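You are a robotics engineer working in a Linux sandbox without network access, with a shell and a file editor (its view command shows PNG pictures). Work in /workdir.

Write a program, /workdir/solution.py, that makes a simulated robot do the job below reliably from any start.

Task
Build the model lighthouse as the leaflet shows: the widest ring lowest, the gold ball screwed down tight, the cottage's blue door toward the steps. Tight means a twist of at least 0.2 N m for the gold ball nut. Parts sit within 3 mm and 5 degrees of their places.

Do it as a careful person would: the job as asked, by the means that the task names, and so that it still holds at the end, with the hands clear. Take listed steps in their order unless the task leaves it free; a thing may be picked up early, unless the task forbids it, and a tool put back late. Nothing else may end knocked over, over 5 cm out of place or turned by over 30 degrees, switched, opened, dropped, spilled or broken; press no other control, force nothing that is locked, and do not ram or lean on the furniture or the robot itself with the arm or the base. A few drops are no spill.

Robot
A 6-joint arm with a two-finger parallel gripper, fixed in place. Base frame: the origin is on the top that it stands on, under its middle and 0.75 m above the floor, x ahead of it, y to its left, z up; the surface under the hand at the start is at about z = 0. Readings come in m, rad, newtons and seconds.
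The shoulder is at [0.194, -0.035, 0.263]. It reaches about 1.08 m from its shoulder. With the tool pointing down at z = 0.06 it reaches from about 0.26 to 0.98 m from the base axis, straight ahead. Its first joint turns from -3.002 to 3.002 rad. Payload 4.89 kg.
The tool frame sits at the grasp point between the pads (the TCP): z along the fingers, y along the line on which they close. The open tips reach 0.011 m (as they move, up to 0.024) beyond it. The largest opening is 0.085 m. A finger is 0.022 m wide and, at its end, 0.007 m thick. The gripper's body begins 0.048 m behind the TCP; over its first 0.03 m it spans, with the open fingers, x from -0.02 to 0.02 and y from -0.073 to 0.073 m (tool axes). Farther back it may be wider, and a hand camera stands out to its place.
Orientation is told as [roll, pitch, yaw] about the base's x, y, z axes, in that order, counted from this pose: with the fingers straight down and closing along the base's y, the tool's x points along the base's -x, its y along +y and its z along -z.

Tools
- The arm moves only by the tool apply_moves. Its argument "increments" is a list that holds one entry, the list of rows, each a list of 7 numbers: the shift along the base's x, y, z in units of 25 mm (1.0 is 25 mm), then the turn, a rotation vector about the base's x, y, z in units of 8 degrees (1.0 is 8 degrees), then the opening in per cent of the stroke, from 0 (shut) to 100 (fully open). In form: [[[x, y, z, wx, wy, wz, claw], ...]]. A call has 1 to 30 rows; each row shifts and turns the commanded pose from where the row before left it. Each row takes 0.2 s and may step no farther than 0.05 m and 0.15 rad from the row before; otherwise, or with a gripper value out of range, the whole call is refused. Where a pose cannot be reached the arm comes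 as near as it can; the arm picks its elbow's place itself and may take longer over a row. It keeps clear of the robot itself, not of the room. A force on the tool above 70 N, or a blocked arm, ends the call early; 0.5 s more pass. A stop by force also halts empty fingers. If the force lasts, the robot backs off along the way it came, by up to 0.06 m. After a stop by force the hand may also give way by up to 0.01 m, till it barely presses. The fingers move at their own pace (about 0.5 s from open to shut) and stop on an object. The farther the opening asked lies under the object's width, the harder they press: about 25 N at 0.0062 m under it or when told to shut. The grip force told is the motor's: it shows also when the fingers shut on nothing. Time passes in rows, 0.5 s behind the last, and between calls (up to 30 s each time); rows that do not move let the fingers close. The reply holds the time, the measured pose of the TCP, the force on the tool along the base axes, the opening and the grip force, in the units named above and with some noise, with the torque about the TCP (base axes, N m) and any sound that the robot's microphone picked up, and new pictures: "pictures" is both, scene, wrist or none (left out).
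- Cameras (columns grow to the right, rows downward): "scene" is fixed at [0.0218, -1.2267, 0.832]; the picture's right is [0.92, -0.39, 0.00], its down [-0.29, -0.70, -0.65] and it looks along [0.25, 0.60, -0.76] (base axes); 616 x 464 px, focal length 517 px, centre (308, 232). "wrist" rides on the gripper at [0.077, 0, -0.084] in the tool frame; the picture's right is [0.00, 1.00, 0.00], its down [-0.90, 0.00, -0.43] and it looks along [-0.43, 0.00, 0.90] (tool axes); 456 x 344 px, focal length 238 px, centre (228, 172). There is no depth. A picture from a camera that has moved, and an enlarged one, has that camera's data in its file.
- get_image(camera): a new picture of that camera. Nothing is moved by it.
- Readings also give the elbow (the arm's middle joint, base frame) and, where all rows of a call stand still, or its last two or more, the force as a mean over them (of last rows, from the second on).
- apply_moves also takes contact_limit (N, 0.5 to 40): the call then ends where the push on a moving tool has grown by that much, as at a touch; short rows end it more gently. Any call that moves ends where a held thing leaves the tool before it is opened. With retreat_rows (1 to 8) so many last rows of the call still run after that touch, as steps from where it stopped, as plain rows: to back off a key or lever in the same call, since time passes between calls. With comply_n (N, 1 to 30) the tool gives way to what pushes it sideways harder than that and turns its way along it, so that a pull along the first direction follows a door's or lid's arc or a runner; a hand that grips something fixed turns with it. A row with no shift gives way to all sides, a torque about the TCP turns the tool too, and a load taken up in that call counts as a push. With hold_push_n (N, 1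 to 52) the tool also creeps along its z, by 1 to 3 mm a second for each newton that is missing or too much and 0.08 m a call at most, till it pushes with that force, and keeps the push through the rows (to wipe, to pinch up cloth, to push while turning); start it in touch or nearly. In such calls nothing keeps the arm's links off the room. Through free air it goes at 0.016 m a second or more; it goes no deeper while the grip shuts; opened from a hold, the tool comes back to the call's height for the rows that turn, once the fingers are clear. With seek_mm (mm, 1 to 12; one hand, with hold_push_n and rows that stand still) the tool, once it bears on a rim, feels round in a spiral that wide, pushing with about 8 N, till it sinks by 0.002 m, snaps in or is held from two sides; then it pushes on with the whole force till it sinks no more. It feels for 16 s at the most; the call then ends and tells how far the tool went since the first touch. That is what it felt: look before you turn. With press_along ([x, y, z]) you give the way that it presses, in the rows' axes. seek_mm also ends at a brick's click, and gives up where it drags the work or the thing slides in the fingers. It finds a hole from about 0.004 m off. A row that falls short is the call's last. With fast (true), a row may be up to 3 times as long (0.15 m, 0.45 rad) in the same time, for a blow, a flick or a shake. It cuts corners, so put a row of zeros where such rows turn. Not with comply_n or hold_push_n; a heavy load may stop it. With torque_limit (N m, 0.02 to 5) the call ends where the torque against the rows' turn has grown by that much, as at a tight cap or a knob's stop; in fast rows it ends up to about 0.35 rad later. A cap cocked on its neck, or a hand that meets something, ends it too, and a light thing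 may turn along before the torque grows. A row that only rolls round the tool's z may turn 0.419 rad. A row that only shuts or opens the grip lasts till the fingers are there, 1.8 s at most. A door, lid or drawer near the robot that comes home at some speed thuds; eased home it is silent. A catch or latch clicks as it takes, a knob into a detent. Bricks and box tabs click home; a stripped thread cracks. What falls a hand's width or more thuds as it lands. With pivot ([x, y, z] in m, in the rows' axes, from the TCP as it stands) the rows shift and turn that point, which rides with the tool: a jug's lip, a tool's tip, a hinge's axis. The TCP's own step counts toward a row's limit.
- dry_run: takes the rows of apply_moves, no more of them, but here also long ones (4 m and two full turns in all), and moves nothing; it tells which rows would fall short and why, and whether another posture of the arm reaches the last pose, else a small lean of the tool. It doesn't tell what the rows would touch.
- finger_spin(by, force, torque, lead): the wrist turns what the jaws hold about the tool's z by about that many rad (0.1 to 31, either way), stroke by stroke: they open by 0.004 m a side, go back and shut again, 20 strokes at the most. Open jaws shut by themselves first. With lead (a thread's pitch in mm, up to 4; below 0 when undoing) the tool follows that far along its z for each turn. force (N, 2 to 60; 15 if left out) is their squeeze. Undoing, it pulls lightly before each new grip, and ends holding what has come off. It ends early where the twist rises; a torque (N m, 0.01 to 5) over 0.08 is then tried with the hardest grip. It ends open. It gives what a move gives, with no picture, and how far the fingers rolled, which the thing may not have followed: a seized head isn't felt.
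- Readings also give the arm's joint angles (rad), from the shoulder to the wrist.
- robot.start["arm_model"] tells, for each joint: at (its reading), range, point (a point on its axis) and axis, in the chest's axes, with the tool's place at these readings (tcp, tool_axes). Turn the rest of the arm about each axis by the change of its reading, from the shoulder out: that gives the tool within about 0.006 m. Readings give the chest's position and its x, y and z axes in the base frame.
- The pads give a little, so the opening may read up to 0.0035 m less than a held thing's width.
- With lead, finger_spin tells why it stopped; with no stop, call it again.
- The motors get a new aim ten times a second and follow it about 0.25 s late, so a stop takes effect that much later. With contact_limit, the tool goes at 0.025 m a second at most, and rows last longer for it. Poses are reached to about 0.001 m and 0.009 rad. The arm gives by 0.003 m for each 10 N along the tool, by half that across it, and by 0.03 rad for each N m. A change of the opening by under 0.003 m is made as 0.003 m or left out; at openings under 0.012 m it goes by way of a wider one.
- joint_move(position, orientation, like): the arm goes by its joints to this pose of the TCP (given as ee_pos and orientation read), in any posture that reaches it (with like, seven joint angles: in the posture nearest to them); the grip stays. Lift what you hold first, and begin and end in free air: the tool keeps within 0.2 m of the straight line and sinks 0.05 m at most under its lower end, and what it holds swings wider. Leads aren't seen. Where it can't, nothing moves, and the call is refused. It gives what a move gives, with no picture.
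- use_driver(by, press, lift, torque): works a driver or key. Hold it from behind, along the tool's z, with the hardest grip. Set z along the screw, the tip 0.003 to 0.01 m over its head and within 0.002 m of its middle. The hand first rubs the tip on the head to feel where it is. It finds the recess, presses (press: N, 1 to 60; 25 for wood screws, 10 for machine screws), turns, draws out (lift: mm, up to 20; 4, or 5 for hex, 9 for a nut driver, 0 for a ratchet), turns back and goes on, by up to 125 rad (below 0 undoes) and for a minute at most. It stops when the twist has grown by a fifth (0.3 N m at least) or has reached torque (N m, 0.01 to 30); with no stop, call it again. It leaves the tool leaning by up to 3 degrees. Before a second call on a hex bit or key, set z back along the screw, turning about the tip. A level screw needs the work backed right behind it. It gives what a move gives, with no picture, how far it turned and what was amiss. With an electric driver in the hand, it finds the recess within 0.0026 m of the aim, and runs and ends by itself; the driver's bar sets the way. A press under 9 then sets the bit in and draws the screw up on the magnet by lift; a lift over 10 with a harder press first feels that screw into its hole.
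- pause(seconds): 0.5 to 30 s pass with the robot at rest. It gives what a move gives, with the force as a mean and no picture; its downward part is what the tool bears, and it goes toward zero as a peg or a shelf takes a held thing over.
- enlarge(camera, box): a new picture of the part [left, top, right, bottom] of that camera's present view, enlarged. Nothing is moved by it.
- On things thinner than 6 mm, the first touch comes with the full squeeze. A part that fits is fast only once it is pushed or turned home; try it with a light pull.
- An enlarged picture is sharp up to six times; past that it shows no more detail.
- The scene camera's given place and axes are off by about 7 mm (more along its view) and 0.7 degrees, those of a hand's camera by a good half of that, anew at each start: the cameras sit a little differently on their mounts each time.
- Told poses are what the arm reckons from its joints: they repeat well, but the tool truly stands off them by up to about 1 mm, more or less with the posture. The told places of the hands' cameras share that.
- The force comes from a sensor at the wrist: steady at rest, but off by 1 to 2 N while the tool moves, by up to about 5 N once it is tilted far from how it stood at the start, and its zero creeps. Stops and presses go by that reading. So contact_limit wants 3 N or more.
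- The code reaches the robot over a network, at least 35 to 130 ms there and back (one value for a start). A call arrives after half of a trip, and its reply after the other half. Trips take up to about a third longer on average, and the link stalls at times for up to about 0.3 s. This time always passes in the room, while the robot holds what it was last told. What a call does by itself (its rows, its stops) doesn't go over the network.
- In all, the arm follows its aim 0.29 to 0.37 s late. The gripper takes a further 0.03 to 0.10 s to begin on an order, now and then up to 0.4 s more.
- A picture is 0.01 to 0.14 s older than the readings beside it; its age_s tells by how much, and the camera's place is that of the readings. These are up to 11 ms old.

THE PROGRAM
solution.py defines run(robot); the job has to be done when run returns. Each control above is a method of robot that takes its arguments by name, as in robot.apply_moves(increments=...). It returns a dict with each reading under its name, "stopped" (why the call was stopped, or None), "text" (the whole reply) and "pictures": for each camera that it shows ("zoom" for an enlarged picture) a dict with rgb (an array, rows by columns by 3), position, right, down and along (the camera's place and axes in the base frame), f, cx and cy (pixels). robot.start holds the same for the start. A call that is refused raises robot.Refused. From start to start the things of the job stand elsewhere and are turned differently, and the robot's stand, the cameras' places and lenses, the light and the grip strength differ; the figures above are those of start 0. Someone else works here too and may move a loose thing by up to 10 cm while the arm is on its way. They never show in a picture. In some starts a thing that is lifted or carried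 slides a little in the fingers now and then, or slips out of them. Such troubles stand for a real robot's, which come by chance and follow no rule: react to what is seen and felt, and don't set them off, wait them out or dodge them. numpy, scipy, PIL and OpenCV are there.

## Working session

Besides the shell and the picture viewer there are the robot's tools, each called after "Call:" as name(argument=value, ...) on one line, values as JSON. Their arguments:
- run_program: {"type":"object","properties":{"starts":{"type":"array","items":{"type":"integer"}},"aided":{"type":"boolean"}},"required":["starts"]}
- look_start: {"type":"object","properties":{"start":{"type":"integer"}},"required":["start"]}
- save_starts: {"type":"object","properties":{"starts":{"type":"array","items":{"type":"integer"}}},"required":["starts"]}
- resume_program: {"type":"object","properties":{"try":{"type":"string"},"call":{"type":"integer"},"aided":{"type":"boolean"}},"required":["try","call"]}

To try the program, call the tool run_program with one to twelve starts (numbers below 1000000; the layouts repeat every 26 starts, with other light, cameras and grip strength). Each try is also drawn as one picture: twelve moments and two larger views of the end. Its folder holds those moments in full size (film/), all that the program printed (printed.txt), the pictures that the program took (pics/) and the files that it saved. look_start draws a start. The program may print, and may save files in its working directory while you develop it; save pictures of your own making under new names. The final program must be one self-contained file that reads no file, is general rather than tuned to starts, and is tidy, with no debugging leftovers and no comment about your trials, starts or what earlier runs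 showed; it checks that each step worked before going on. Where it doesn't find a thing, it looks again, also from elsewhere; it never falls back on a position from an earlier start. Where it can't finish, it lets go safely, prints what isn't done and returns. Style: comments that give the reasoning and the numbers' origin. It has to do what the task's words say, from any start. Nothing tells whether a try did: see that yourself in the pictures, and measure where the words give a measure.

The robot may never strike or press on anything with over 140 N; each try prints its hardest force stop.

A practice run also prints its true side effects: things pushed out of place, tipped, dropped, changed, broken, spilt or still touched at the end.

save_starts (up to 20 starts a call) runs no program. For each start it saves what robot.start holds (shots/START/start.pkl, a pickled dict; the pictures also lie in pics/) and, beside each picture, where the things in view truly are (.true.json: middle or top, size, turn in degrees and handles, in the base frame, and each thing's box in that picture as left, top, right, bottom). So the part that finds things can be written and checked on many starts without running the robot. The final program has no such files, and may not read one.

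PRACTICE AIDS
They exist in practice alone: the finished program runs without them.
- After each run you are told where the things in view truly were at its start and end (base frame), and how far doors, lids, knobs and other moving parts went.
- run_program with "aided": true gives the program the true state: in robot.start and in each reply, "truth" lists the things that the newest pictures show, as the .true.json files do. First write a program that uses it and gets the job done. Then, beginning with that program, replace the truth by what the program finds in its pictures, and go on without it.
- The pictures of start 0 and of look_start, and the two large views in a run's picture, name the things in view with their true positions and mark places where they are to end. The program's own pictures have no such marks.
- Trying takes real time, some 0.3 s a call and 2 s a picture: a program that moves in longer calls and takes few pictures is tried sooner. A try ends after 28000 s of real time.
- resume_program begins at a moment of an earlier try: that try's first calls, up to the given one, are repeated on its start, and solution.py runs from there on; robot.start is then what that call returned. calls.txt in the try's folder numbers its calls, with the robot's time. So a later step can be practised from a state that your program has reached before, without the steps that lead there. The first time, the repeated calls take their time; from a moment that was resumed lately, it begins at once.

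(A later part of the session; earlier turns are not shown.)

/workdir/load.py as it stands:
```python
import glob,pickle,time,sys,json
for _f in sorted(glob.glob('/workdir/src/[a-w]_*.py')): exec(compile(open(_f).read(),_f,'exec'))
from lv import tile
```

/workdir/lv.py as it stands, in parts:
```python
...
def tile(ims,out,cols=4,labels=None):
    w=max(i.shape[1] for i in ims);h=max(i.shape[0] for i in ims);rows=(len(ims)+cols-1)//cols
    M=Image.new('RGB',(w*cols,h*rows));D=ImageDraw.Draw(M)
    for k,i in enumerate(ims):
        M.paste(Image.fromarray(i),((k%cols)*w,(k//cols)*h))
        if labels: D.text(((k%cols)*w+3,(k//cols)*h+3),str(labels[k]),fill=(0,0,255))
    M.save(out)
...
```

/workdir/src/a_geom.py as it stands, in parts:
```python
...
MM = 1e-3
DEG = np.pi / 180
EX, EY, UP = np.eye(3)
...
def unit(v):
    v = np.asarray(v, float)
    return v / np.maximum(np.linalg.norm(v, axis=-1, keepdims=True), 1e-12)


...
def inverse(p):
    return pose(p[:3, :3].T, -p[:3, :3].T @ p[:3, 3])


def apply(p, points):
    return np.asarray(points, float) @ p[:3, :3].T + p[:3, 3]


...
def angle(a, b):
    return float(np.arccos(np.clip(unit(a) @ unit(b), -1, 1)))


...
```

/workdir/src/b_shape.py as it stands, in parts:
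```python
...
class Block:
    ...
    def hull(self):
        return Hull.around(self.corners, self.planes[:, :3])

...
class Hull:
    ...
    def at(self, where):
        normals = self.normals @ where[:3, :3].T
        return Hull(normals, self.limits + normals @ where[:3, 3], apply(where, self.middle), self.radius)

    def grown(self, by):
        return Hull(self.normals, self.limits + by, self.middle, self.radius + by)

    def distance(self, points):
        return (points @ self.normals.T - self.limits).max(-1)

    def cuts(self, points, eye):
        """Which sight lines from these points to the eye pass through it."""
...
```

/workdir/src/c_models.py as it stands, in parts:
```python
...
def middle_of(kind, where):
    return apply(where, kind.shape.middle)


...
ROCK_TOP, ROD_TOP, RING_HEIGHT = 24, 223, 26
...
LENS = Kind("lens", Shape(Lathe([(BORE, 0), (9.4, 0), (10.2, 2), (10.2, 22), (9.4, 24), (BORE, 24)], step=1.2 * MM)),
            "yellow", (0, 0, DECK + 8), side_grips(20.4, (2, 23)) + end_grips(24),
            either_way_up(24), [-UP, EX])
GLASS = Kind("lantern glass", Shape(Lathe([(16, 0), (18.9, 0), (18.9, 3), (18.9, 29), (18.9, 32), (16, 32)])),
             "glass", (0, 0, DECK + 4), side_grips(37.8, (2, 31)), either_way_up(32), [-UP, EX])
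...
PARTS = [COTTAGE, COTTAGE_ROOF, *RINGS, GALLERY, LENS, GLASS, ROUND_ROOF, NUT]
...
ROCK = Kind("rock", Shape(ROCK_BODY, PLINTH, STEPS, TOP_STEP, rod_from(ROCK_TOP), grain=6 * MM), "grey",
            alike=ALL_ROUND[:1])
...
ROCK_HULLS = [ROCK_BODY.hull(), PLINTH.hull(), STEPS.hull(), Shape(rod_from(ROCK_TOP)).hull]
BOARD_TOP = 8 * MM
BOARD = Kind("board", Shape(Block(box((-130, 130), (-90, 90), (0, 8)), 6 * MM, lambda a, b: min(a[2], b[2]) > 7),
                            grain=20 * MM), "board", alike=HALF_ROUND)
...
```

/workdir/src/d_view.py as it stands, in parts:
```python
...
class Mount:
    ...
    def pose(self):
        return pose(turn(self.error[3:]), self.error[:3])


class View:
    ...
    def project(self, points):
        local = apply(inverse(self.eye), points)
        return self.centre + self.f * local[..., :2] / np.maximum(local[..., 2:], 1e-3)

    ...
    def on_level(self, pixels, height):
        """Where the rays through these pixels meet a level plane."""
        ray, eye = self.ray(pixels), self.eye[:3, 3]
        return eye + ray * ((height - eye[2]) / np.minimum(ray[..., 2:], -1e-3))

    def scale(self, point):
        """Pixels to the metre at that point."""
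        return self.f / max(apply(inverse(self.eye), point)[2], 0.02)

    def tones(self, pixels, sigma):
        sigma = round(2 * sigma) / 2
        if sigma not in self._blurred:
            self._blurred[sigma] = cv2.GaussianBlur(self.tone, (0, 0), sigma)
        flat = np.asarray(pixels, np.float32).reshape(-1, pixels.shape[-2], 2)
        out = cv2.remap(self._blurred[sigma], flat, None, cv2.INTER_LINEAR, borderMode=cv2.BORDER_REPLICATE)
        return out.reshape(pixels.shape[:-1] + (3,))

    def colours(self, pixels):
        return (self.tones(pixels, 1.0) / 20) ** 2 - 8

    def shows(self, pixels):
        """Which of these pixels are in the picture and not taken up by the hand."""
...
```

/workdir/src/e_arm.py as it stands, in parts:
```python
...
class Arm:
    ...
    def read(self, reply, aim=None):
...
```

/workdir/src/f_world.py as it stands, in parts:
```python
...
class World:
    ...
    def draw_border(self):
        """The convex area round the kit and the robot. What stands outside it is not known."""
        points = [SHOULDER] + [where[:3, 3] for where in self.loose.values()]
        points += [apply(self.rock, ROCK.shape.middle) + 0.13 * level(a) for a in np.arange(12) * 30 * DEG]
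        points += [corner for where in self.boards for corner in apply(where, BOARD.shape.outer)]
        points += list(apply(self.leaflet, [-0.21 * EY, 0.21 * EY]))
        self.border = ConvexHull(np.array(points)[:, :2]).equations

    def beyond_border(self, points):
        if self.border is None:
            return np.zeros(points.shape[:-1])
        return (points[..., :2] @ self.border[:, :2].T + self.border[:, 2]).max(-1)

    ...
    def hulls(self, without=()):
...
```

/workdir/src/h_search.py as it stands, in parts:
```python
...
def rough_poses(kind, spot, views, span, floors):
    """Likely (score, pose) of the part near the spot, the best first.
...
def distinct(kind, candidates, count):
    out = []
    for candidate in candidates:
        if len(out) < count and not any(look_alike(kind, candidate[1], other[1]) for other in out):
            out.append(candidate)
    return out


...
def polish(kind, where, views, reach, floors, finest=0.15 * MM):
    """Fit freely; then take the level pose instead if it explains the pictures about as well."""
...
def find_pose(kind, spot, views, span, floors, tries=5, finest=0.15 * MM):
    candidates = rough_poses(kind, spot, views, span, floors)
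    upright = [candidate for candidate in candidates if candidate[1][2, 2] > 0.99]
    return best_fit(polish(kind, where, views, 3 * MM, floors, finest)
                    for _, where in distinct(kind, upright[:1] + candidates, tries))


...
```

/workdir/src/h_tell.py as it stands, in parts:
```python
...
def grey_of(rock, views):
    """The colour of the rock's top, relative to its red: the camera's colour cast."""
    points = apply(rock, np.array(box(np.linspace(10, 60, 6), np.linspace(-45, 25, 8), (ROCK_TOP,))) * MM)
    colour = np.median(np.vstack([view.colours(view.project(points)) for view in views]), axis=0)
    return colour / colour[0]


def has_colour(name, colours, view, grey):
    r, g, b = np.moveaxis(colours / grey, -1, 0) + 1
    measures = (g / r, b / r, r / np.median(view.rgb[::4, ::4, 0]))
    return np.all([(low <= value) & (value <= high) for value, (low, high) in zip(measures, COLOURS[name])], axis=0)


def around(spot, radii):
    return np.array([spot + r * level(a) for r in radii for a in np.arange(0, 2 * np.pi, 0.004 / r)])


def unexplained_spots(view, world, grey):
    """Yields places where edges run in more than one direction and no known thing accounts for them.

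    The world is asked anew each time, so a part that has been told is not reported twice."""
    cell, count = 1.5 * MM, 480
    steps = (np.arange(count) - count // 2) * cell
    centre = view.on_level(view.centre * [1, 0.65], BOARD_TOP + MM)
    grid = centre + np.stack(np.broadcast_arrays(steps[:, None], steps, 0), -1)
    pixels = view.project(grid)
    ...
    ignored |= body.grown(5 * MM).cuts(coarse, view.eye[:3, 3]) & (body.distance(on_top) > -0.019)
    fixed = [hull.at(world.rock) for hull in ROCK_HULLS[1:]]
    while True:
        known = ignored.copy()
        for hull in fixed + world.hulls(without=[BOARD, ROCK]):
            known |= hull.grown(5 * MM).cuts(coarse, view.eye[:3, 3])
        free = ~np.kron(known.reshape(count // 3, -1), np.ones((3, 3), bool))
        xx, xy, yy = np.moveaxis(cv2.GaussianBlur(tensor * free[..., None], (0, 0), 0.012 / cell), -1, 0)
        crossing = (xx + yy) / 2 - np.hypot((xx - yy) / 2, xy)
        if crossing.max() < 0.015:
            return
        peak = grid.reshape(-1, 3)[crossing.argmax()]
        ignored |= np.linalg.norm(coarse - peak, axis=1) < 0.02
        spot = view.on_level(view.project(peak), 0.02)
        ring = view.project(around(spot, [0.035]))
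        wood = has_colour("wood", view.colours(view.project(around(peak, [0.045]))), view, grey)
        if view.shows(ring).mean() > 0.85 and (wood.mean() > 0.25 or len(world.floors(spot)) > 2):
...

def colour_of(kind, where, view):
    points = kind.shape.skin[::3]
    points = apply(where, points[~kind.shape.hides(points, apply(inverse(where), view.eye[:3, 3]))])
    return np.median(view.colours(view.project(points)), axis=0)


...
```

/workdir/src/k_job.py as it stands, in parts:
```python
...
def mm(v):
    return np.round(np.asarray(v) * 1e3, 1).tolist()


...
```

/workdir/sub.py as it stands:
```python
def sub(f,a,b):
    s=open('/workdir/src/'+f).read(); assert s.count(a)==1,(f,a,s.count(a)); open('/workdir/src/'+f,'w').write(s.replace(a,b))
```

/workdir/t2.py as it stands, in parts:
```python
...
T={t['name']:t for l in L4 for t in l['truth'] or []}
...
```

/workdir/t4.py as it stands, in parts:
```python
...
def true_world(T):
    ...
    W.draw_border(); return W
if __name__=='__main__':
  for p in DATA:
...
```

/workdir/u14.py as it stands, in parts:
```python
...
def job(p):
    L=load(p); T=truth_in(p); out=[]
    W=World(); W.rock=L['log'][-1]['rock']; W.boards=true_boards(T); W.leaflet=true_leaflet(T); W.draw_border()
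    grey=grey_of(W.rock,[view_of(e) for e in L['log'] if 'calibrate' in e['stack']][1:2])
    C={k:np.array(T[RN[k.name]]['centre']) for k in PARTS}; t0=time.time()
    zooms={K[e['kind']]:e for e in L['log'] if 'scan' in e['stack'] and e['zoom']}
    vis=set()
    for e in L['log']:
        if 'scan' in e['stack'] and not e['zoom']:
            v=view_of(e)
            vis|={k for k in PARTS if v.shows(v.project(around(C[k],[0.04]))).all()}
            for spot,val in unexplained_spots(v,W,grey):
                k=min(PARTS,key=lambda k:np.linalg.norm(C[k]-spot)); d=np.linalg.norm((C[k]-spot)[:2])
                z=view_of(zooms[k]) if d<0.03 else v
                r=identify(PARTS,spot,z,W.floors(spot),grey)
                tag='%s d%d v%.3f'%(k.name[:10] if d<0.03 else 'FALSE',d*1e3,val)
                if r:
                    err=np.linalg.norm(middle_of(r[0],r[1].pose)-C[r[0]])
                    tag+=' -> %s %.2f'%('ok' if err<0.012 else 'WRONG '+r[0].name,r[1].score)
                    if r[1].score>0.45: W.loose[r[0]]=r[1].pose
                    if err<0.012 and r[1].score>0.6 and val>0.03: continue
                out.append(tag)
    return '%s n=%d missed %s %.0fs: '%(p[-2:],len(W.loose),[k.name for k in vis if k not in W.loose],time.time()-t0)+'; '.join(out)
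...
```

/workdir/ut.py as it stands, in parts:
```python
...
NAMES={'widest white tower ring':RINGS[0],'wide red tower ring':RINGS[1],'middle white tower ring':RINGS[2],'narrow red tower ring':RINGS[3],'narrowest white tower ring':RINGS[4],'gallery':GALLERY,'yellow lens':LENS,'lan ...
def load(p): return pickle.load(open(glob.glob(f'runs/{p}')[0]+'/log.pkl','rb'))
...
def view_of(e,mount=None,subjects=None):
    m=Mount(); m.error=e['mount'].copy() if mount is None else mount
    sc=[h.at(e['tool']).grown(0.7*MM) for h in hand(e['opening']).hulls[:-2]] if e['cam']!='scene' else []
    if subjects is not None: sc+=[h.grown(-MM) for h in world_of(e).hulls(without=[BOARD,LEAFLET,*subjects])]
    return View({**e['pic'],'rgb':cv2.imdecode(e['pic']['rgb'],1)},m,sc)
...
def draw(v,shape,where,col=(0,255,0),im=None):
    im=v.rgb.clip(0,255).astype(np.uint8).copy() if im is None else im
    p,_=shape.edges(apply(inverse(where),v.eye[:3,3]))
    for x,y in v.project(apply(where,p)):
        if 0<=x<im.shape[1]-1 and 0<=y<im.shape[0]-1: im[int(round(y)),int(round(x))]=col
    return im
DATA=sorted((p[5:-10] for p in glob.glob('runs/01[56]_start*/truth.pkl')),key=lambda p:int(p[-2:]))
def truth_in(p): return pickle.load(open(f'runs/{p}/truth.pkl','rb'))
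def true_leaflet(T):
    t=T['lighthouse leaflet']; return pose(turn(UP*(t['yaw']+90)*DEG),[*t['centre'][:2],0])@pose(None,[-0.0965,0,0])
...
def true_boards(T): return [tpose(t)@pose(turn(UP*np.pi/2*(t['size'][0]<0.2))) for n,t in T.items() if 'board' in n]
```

```bash
kill -- -$(cat /tmp/bash_jobs.1000/8c299ae94cbb/pid); cd /workdir && python3 - <<'EOF'
from sub import sub
sub('h_tell.py','crossing = (xx + yy) / 2 - np.hypot((xx - yy) / 2, xy)','crossing = free * ((xx + yy) / 2 - np.hypot((xx - yy) / 2, xy))')
EOF
OMP_NUM_THREADS=1 timeout 500 python3 u14.py | cut -c1-700
```

```text
52 n=10 missed [] 65s: FALSE d180 v0.280 -> WRONG cottage 0.43; FALSE d195 v0.061 -> WRONG narrowest white ring 0.31; FALSE d30 v0.054 -> WRONG round roof 0.45; FALSE d180 v0.042 -> WRONG narrowest white ring 0.33; FALSE d34 v0.025 -> ok 0.78; FALSE d118 v0.024 -> WRONG gold ball nut 0.45; FALSE d39 v0.022 -> WRONG middle white ring 0.38; FALSE d43 v0.020 -> WRONG middle white ring 0.25; FALSE d45 v0.018 -> WRONG narrow red ring 0.27; FALSE d47 v0.016 -> WRONG lantern glass 0.31; FALSE d157 v0.220 -> WRONG gallery 0.28; FALSE d156 v0.101 -> WRONG gold ball nut 0.54; FALSE d157 v0.090; FALSE d173 v0.076 -> WRONG gold ball nut 0.30; FALSE d33 v0.056 -> WRONG middle white ring 0.45; FALSE d64 v
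53 n=6 missed [] 29s: FALSE d31 v0.119 -> WRONG widest white ring 0.34; FALSE d56 v0.037 -> WRONG gold ball nut 0.50; FALSE d39 v0.029 -> WRONG lantern glass 0.42; FALSE d172 v0.026 -> WRONG narrowest white ring 0.52; FALSE d44 v0.024; FALSE d45 v0.021 -> ok 0.66; FALSE d155 v0.020 -> WRONG cottage 0.19; FALSE d45 v0.016 -> WRONG widest white ring 0.36
54 n=6 missed [] 59s: FALSE d181 v0.289 -> WRONG middle white ring 0.32; FALSE d187 v0.072 -> WRONG cottage 0.43; FALSE d218 v0.056 -> WRONG cottage 0.37; FALSE d270 v0.055 -> WRONG middle white ring 0.34; FALSE d31 v0.052 -> ok 0.58; FALSE d41 v0.051 -> ok 0.57; FALSE d169 v0.048 -> WRONG cottage 0.52; FALSE d41 v0.040 -> WRONG gold ball nut 0.17; FALSE d37 v0.039 -> ok 0.57; FALSE d185 v0.039; FALSE d217 v0.034; FALSE d211 v0.033 -> WRONG cottage 0.37; FALSE d40 v0.029 -> WRONG middle white ring 0.34; FALSE d183 v0.027; FALSE d39 v0.025 -> WRONG gallery 0.27; FALSE d36 v0.022 -> ok 0.78; FALSE d43 v0.020; FALSE d36 v0.019 -> ok 0.72; FALSE d243 v0.019 -> WRONG narrowest white ring 0.45; FA
55 n=6 missed [] 49s: FALSE d172 v0.268 -> WRONG widest white ring 0.26; FALSE d193 v0.085 -> WRONG narrowest white ring 0.30; FALSE d41 v0.084; FALSE d187 v0.068 -> WRONG gold ball nut 0.29; FALSE d187 v0.048 -> WRONG cottage 0.53; FALSE d39 v0.043 -> WRONG gallery 0.22; FALSE d202 v0.043 -> WRONG cottage 0.34; FALSE d45 v0.034 -> WRONG round roof 0.42; FALSE d42 v0.033 -> WRONG gold ball nut 0.39; FALSE d42 v0.032 -> WRONG round roof 0.22; FALSE d218 v0.029 -> WRONG widest white ring 0.35; FALSE d215 v0.027 -> WRONG widest white ring 0.23; FALSE d172 v0.027 -> WRONG middle white ring 0.27; FALSE d40 v0.026 -> WRONG middle white ring 0.31; FALSE d33 v0.023 -> ok 0.60; FALSE d170 v0.019 -> W
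56 n=10 missed [] 86s: FALSE d233 v0.099 -> WRONG cottage 0.74; FALSE d218 v0.049 -> WRONG gold ball nut 0.48; FALSE d44 v0.043 -> WRONG middle white ring 0.22; FALSE d30 v0.042 -> WRONG round roof 0.45; FALSE d199 v0.031 -> WRONG cottage 0.50; FALSE d45 v0.030; FALSE d42 v0.027 -> WRONG middle white ring 0.20; FALSE d46 v0.025 -> WRONG round roof 0.43; FALSE d43 v0.024; FALSE d46 v0.024 -> WRONG middle white ring 0.25; FALSE d35 v0.023 -> ok 0.31; FALSE d37 v0.020 -> WRONG middle white ring 0.67; FALSE d41 v0.019 -> ok 0.59; FALSE d140 v0.017 -> WRONG narrowest white ring 0.30; FALSE d69 v0.017 -> WRONG gold ball nut 0.17; FALSE d100 v0.223 -> WRONG middle white ring 0.46; FALSE d136 v0.131
57 n=10 missed [] 135s: FALSE d169 v0.283 -> WRONG widest white ring 0.29; FALSE d30 v0.067 -> WRONG round roof 0.48; FALSE d131 v0.060 -> WRONG cottage 0.34; FALSE d41 v0.058 -> WRONG lantern glass 0.28; FALSE d197 v0.057 -> WRONG widest white ring 0.17; FALSE d198 v0.056 -> WRONG middle white ring 0.37; FALSE d215 v0.048 -> WRONG narrowest white ring 0.34; FALSE d161 v0.035 -> WRONG lantern glass 0.40; FALSE d54 v0.031 -> WRONG gold ball nut 0.51; FALSE d46 v0.027; FALSE d193 v0.025 -> WRONG gold ball nut 0.44; FALSE d36 v0.024 -> WRONG gallery 0.32; FALSE d258 v0.023 -> WRONG narrowest white ring 0.33; FALSE d159 v0.023 -> WRONG gold ball nut 0.46; FALSE d46 v0.022 -> ok 0.70; FALSE d217 
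58 n=10 missed [] 101s: FALSE d257 v0.111 -> WRONG middle white ring 0.35; FALSE d44 v0.045 -> WRONG lantern glass 0.27; FALSE d132 v0.043 -> WRONG cottage 0.31; FALSE d46 v0.032 -> WRONG lantern glass 0.20; FALSE d38 v0.024 -> ok 0.81; FALSE d162 v0.024 -> WRONG gold ball nut 0.47; FALSE d35 v0.023 -> WRONG gallery 0.32; FALSE d199 v0.020 -> WRONG middle white ring 0.35; FALSE d58 v0.019 -> WRONG narrowest white ring 0.28; FALSE d40 v0.018 -> WRONG gold ball nut 0.30; FALSE d41 v0.017 -> WRONG widest white ring 0.46; FALSE d41 v0.016 -> ok 0.59; FALSE d101 v0.252 -> WRONG lantern glass 0.31; FALSE d105 v0.104 -> WRONG gold ball nut 0.41; FALSE d172 v0.096 -> WRONG widest white ring 0.23; FA
59 n=10 missed [] 85s: FALSE d249 v0.134 -> WRONG widest white ring 0.61; narrow red d29 v0.052 -> WRONG round roof 0.44; FALSE d120 v0.045 -> WRONG cottage 0.53; FALSE d42 v0.037 -> WRONG lantern glass 0.30; FALSE d36 v0.028 -> ok 0.60; FALSE d38 v0.016 -> ok 0.77; FALSE d124 v0.249 -> WRONG middle white ring 0.43; lantern gl d12 v0.172 -> ok 0.59; lens d11 v0.167 -> ok 0.46; FALSE d135 v0.143 -> WRONG gold ball nut 0.53; gold ball  d10 v0.134 -> ok 0.58; FALSE d38 v0.076 -> WRONG cottage 0.52; FALSE d131 v0.066 -> WRONG cottage roof 0.20; FALSE d132 v0.055 -> WRONG lantern glass 0.23; FALSE d41 v0.052 -> WRONG lantern glass 0.30; FALSE d39 v0.051 -> ok 0.54; FALSE d40 v0.053 -> WRONG lante
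60 n=12 missed [] 108s: FALSE d188 v0.299 -> WRONG middle white ring 0.48; widest whi d26 v0.087 -> ok 0.55; FALSE d234 v0.087 -> WRONG cottage 0.77; FALSE d209 v0.082 -> WRONG narrowest white ring 0.31; FALSE d30 v0.061 -> WRONG round roof 0.47; FALSE d52 v0.055 -> WRONG round roof 0.35; FALSE d224 v0.054 -> WRONG narrowest white ring 0.30; FALSE d132 v0.035 -> WRONG middle white ring 0.22; FALSE d188 v0.026 -> WRONG cottage 0.16; FALSE d39 v0.026 -> WRONG round roof 0.47; FALSE d39 v0.025 -> WRONG middle white ring 0.34; FALSE d41 v0.019; FALSE d148 v0.016 -> WRONG narrowest white ring 0.61; FALSE d47 v0.016; FALSE d121 v0.254 -> WRONG gallery 0.32; FALSE d135 v0.110 -> WRONG cottage 0.65;
61 n=7 missed [] 28s: FALSE d200 v0.110 -> WRONG cottage 0.81; FALSE d31 v0.066 -> WRONG round roof 0.63; FALSE d190 v0.054 -> WRONG gold ball nut 0.45; FALSE d56 v0.052 -> WRONG cottage roof 0.21; FALSE d42 v0.040 -> WRONG lantern glass 0.12; FALSE d49 v0.033 -> WRONG widest white ring 0.37; FALSE d34 v0.029 -> ok 0.78; FALSE d45 v0.022 -> WRONG round roof 0.26; FALSE d45 v0.020 -> WRONG gold ball nut 0.27
62 n=11 missed [] 95s: FALSE d114 v0.141 -> WRONG middle white ring 0.62; FALSE d41 v0.077 -> WRONG lantern glass 0.38; FALSE d188 v0.056 -> WRONG lantern glass 0.30; FALSE d82 v0.045 -> WRONG cottage 0.57; FALSE d40 v0.028 -> WRONG cottage roof 0.44; FALSE d93 v0.024 -> WRONG lantern glass 0.29; FALSE d70 v0.023 -> WRONG middle white ring 0.22; round roof d27 v0.022 -> WRONG narrow red ring 0.70; FALSE d215 v0.021 -> WRONG middle white ring 0.20; FALSE d45 v0.020 -> WRONG middle white ring 0.46; lantern gl d28 v0.020 -> ok 0.40; FALSE d138 v0.019 -> WRONG narrowest white ring 0.33; gold ball  d22 v0.018 -> ok 0.99; FALSE d66 v0.017 -> WRONG middle white ring 0.31; FALSE d39 v0.016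 -> WRONG 
```

```bash
cd /workdir && cat > u15.py <<'EOF'
exec(open('t4.py').read().split("if __name__")[0])
RN={k.name:n for n,k in NAMES.items()}
ims=[]; vals=[]
for p in DATA:
    L=load(p); T=truth_in(p); TW=true_world(T)
    W=World(); W.rock=L['log'][-1]['rock']; W.boards=true_boards(T); W.leaflet=true_leaflet(T); W.draw_border()
    grey=grey_of(W.rock,[view_of(e) for e in L['log'] if 'calibrate' in e['stack']][1:2])
    C={k:np.array(T[RN[k.name]]['centre']) for k in PARTS}; o=[]; nf=0; miss=[]
    for e in L['log']:
        if 'scan' in e['stack'] and not e['zoom']:
            v=view_of(e); im=v.rgb.astype(np.uint8).copy()
            for spot,val in unexplained_spots(v,W,grey):
                k=min(PARTS,key=lambda k:np.linalg.norm(C[k]-spot)); d=np.linalg.norm((C[k]-spot)[:2]); ok=d<0.025 and k not in W.loose
                if ok: W.loose[k]=TW.loose[k]; vals.append((k.name,val,d))
                else: nf+=1
                x,y=v.project(spot).astype(int); cv2.circle(im,(x,y),3,(0,255,0) if ok else (0,0,255),-1); cv2.putText(im,'%d'%(val*1e3),(x+4,y),0,0.4,(0,0,255))
            miss+=[k.name for k in PARTS if k not in W.loose and v.shows(v.project(around(C[k],[0.04]))).all()]
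            if p[-2:] in sys.argv[1].split(','): ims.append(im)
    print(p[-2:],'false',nf,'missed',miss,flush=True)
for k in PARTS:
    a=np.array([x[1:] for x in vals if x[0]==k.name]); print(k,len(a),np.percentile(a[:,0],[0,10,50]),np.percentile(a[:,1],[50,100]))
tile(ims,'v/a.png',4)
EOF
python3 u15.py 52,56,57,60,62,65
```

```text
52 false 28 missed []
53 false 15 missed ['widest white ring']
54 false 24 missed []
55 false 19 missed []
56 false 41 missed []
57 false 53 missed []
58 false 40 missed []
59 false 26 missed []
60 false 35 missed []
61 false 13 missed []
62 false 28 missed []
63 false 49 missed []
64 false 18 missed ['widest white ring']
65 false 48 missed []
66 false 68 missed []
67 false 38 missed []
69 false 29 missed []
70 false 11 missed []
71 false 39 missed []
72 false 12 missed []
73 false 11 missed []
74 false 11 missed []
76 false 31 missed []
cottage 14 [0.167 0.195 0.295] [0.021 0.024]
cottage roof 14 [0.034 0.098 0.171] [0.017 0.025]
widest white ring 20 [0.05  0.064 0.1  ] [0.012 0.025]
wide red ring 7 [0.077 0.079 0.114] [0.012 0.025]
middle white ring 21 [0.07  0.075 0.122] [0.012 0.025]
narrow red ring 23 [0.186 0.187 0.193] [0.006 0.01 ]
narrowest white ring 4 [0.206 0.21  0.22 ] [0.015 0.021]
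gallery 23 [0.158 0.227 0.239] [0.004 0.011]
lens 14 [0.123 0.183 0.287] [0.01  0.024]
lantern glass 13 [0.161 0.164 0.195] [0.007 0.019]
round roof 14 [0.257 0.266 0.285] [0.011 0.02 ]
gold ball nut 12 [0.177 0.208 0.316] [0.009 0.017]
```

View /workdir/v/a.png

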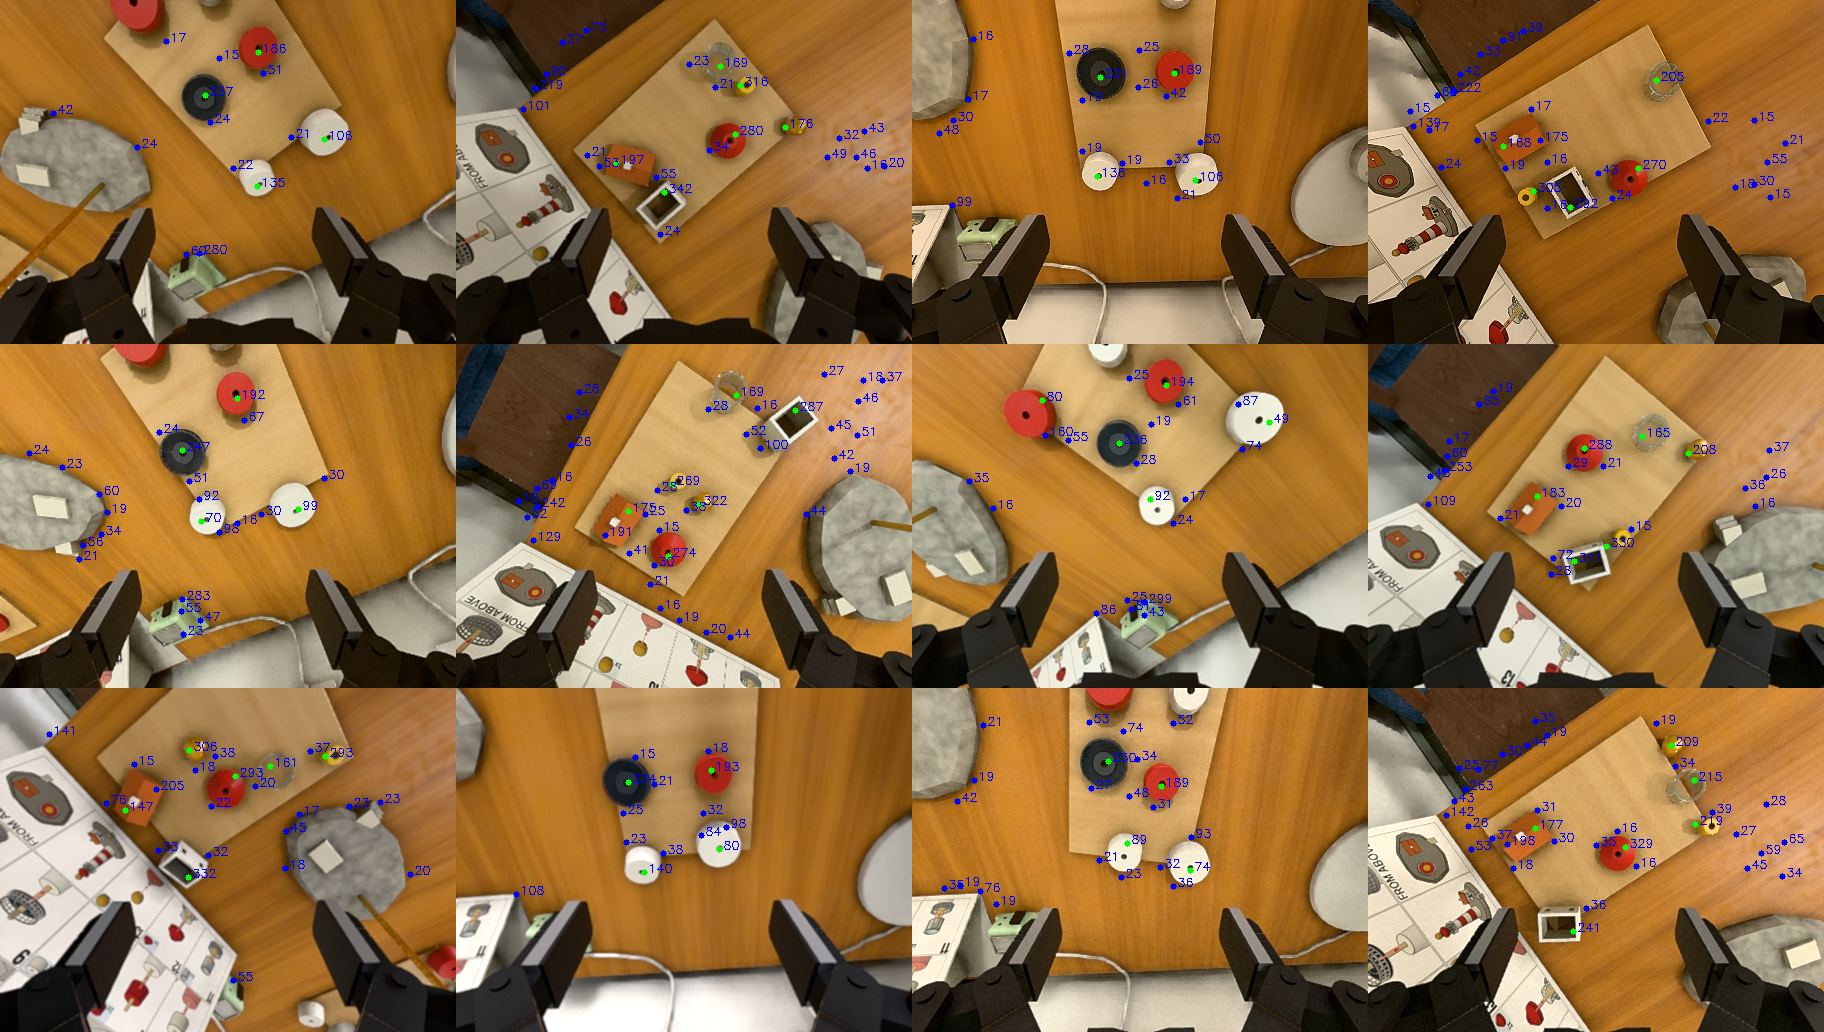

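```bash
cd /workdir && python3 - <<'EOF'
s=open('src/h_tell.py').read()
a=s.index('def unexplained_spots'); b=s.index('def colour_of')
s=s[:a]+'''def busy_map(view, grid, cell, grey):
    """For each point of a level grid: the plain edges there as a tensor (xx, xy, yy), and whether
    it is white or red, which is all that shows in the middle of a large ring."""
    pixels = view.project(grid)
    top = view.tones(pixels, max(0.6 * cell * view.scale(grid.mean((0, 1))), 0.5))
    gx, gy = cv2.Sobel(top, -1, 1, 0, scale=1 / 8), cv2.Sobel(top, -1, 0, 1, scale=1 / 8)
    tensor = np.stack([(gx * gx).sum(2), (gx * gy).sum(2), (gy * gy).sum(2)], -1)
    power = tensor[..., 0] + tensor[..., 2] + 1e-6
    tensor *= (np.clip((np.sqrt(power) - 5) / 6, 0, 1) / power)[..., None]
    plain = [has_colour(name, view.colours(pixels), view, grey) for name in ("white", "red")]
    return np.dstack([tensor, plain[0] | plain[1]]) * view.shows(pixels)[..., None]


def unexplained_spots(view, world, grey):
    """Yields places where edges run in more than one direction and no known thing accounts for them.

    The world is asked anew each time, so a part that has been told is not reported twice."""
    cell, count, eye = 1.5 * MM, 480, view.eye[:3, 3]
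    steps = (np.arange(count) - count // 2) * cell
    grid = (view.on_level(view.centre * [1, 0.65], BOARD_TOP + MM)
            + np.stack(np.broadcast_arrays(steps[:, None], steps, 0), -1))
    busy = busy_map(view, grid, cell, grey)
    coarse = grid[1::3, 1::3].reshape(-1, 3)

    def fine(mask):
        return np.kron(mask.reshape(count // 3, -1), np.ones((3, 3), bool))

    def hidden(points, hulls):
        return np.any([hull.grown(5 * MM).cuts(points, eye) for hull in hulls], axis=0)

    # Passed over: what is far off or seen at a slant, the boards' rims, and the rock but for its flat top.
    rock = [hull.at(world.rock) for hull in ROCK_HULLS]
    on_rock = hidden(coarse, rock[:1])
    busy[..., 3] *= ~fine(on_rock)
    ignored = on_rock & (rock[0].distance(view.on_level(view.project(coarse), ROCK_TOP * MM) - 0.02 * UP) > -0.019)
    ignored |= hidden(coarse, rock[1:]) | (world.beyond_border(coarse) > 0.13) | (unit(eye - coarse)[:, 2] < 0.6)
    for where in world.boards:
        outside = (np.abs(apply(inverse(where), coarse)) - BOARD.shape.outer.max(0))[:, :2].max(1)
        ignored |= np.abs(outside) < 5 * MM
    while True:
        free = ~fine(ignored | hidden(coarse, world.hulls(without=[BOARD, ROCK])))
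        xx, xy, yy, plain = np.moveaxis(cv2.GaussianBlur(busy * free[..., None], (0, 0), 0.013 / cell), -1, 0)
        # Parts come to 0.12 or more; shadows, glare and wood figure stay under 0.07.
        notable = free * ((xx + yy) / 2 - np.hypot((xx - yy) / 2, xy) + 0.15 * plain)
        if notable.max() < 0.07:
            return
        peak = grid.reshape(-1, 3)[notable.argmax()]
        ignored |= np.linalg.norm(coarse - peak, axis=1) < 0.022
        spot, ring = view.on_level(view.project(peak), 0.02), around(peak, [0.045])
        ring = ring[~hidden(ring, world.hulls(without=[BOARD])) & view.shows(view.project(ring))]
        on_table = len(ring) < 20 or has_colour("wood", view.colours(view.project(ring)), view, grey).mean() > 0.35
        if on_table and view.shows(view.project(around(spot, [0.033]))).mean() > 0.85:
            yield spot, notable.max()


'''+s[b:]
open('src/h_tell.py','w').write(s)
EOF
export OMP_NUM_THREADS=1; python3 u15.py 52 | cut -c1-100 | awk '{printf "%s; ", $0}'; echo; sed -i 's/^                r=identify/                if d>0.03: continue\n                r=identify/; s/if r\[1\].score>0.45/if r[1].score>0.4/' u14.py;  timeout 500 python3 u14.py | cut -c1-400
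```

```text
52 false 3 missed []; 53 false 2 missed []; 54 false 6 missed []; 55 false 7 missed []; 56 false 5 missed []; 57 false 9 missed []; 58 false 6 missed []; 59 false 4 missed []; 60 false 7 missed []; 61 false 1 missed []; 62 false 4 missed []; 63 false 10 missed []; 64 false 4 missed []; 65 false 5 missed []; 66 false 10 missed []; 67 false 4 missed []; 69 false 5 missed []; 70 false 1 missed []; 71 false 6 missed []; 72 false 0 missed []; 73 false 3 missed []; 74 false 3 missed []; 76 false 7 missed []; cottage 14 [0.197 0.219 0.339] [0.02  0.023]; cottage roof 13 [0.129 0.17  0.192] [0.018 0.025]; widest white ring 23 [0.167 0.18  0.221] [0.015 0.02 ]; wide red ring 6 [0.216 0.228 0.256] [0.011 0.023]; middle white ring 22 [0.17  0.192 0.238] [0.012 0.024]; narrow red ring 23 [0.308 0.309 0.313] [0.005 0.01 ]; narrowest white ring 4 [0.306 0.314 0.335] [0.004 0.014]; gallery 23 [0.167 0.231 0.241] [0.004 0.011]; lens 14 [0.117 0.167 0.245] [0.009 0.019]; lantern glass 13 [0.182 0.204 0.228] [0.009 0.017]; round roof 14 [0.343 0.351 0.382] [0.009 0.016]; gold ball nut 12 [0.167 0.194 0.296] [0.009 0.016]; 
52 n=10 missed [] 25s: 
53 n=5 missed [] 9s: 
54 n=5 missed [] 10s: wide red r d27 v0.148 -> ok 0.58
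55 n=5 missed [] 11s: 
56 n=9 missed [] 23s: 
57 n=10 missed [] 22s: 
58 n=10 missed [] 24s: 
59 n=9 missed ['lens'] 25s: lantern gl d10 v0.207 -> ok 0.59; lens d10 v0.152 -> WRONG gold ball nut 0.32
60 n=11 missed [] 24s: 
61 n=4 missed [] 6s: 
62 n=10 missed [] 19s: 
63 n=11 missed [] 24s: lantern gl d8 v0.204 -> ok 0.45
64 n=4 missed [] 8s: 
65 n=10 missed [] 25s: lantern gl d17 v0.229 -> ok 0.41
66 n=11 missed [] 26s: 
67 n=10 missed [] 26s: 
69 n=10 missed [] 22s: 
70 n=4 missed [] 9s: 
71 n=11 missed [] 31s: 
72 n=4 missed [] 9s: 
73 n=4 missed [] 7s: 
74 n=6 missed [] 11s: 
76 n=9 missed [] 25s: 
```

```bash
cd /workdir && cat > u16.py <<'EOF'
exec(open('ut.py').read())
RN={k.name:n for n,k in NAMES.items()}; ims=[]
for s,k in (('59',LENS),('69',LENS),('65',GLASS),('63',GLASS)):
    p=[p for p in DATA if p[-2:]==s][0]; L=load(p); T=truth_in(p); c=np.array(T[RN[k.name]]['centre'])
    e=[e for e in L['log'] if 'scan' in e['stack'] and e['zoom'] and e['kind']==k.name][0]; v=view_of(e)
    cand=rough_poses(k,c+[.007,.007,0],[v],21*MM,(0,.008))
    for sc,w in distinct(k,cand,6):
        f=polish(k,w,[v],3*MM,(0,.008),0.3*MM); print(s,round(float(sc),2),round(angle(w[:3,2],UP)/DEG),mm(middle_of(k,w)-c),'->',round(f.score,2),f.count,round(angle(f.pose[:3,2],UP)/DEG),mm(middle_of(k,f.pose)-c))
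    f=find_pose(k,c+[.007,.007,0],[v],21*MM,(0,.008),3,0.3*MM)
    ims.append(draw(v,k.shape,f.pose,(0,0,255)))
tile(ims,'v/a.png',4)
EOF
python3 u16.py
```

```text
59 0.66 90 [14.5, 7.0, 1.1] -> 0.26 95 89 [-3.9, 0.1, -34.3]
59 0.64 80 [7.0, 4.0, 5.6] -> 0.28 94 89 [-14.3, -4.5, -34.5]
59 0.64 90 [16.0, 7.0, 1.1] -> 0.32 127 88 [-24.5, -7.6, -77.4]
59 0.58 95 [17.5, 8.5, 4.9] -> 0.26 94 90 [-4.5, -0.2, -40.0]
59 0.58 90 [-0.5, 1.0, 1.1] -> 0.82 142 90 [-0.9, 1.1, 1.2]
59 0.57 90 [-2.0, 1.0, 1.1] -> 0.82 142 90 [-0.9, 1.1, 1.2]
69 0.6 66 [1.0, 1.0, 7.4] -> 0.29 127 63 [-1.0, 3.2, 0.1]
69 0.58 90 [4.0, -3.5, 9.1] -> 0.82 142 90 [1.1, -0.3, 1.6]
69 0.57 69 [-2.0, 2.5, 4.0] -> 0.8 141 90 [1.1, -0.3, 1.6]
69 0.56 100 [4.0, -3.5, 5.7] -> 0.82 142 90 [1.1, -0.3, 1.6]
69 0.55 90 [2.5, -2.0, 4.1] -> 0.82 141 90 [1.1, -0.3, 1.6]
69 0.55 90 [10.0, -8.0, 9.1] -> 0.47 128 82 [10.0, -8.0, 9.8]
65 0.57 24 [1.0, -2.0, -1.7] -> 0.37 233 21 [-0.6, -2.7, -2.7]
65 0.57 24 [-5.0, -8.0, 1.3] -> 0.57 192 26 [-4.4, -8.4, -1.0]
65 0.57 12 [1.0, -3.5, -4.4] -> 0.38 242 3 [3.8, -0.2, 9.7]
65 0.55 24 [2.5, -2.0, 1.3] -> 0.38 232 21 [-0.5, -3.6, -4.2]
65 0.55 12 [-0.5, -2.0, -4.4] -> 0.23 244 7 [-4.7, -7.0, -18.2]
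65 0.53 24 [-6.5, -6.5, -1.7] -> 0.51 187 26 [-6.5, -7.0, -2.0]
63 0.53 24 [-5.0, -2.0, 1.3] -> 0.46 158 25 [-6.3, -2.2, -2.2]
63 0.5 12 [2.5, 1.0, -1.4] -> 0.38 242 1 [3.8, 1.3, 6.3]
63 0.47 12 [-2.0, 1.0, -4.4] -> 0.38 242 1 [3.8, 1.3, 6.3]
63 0.46 24 [-5.0, -3.5, -1.7] -> 0.43 180 26 [-6.0, -4.0, -2.8]
63 0.46 24 [-6.5, -2.0, -1.7] -> 0.49 196 21 [-3.9, -0.6, 5.5]
63 0.45 12 [2.5, -0.5, -1.4] -> 0.37 242 1 [3.8, 1.3, 6.4]
```

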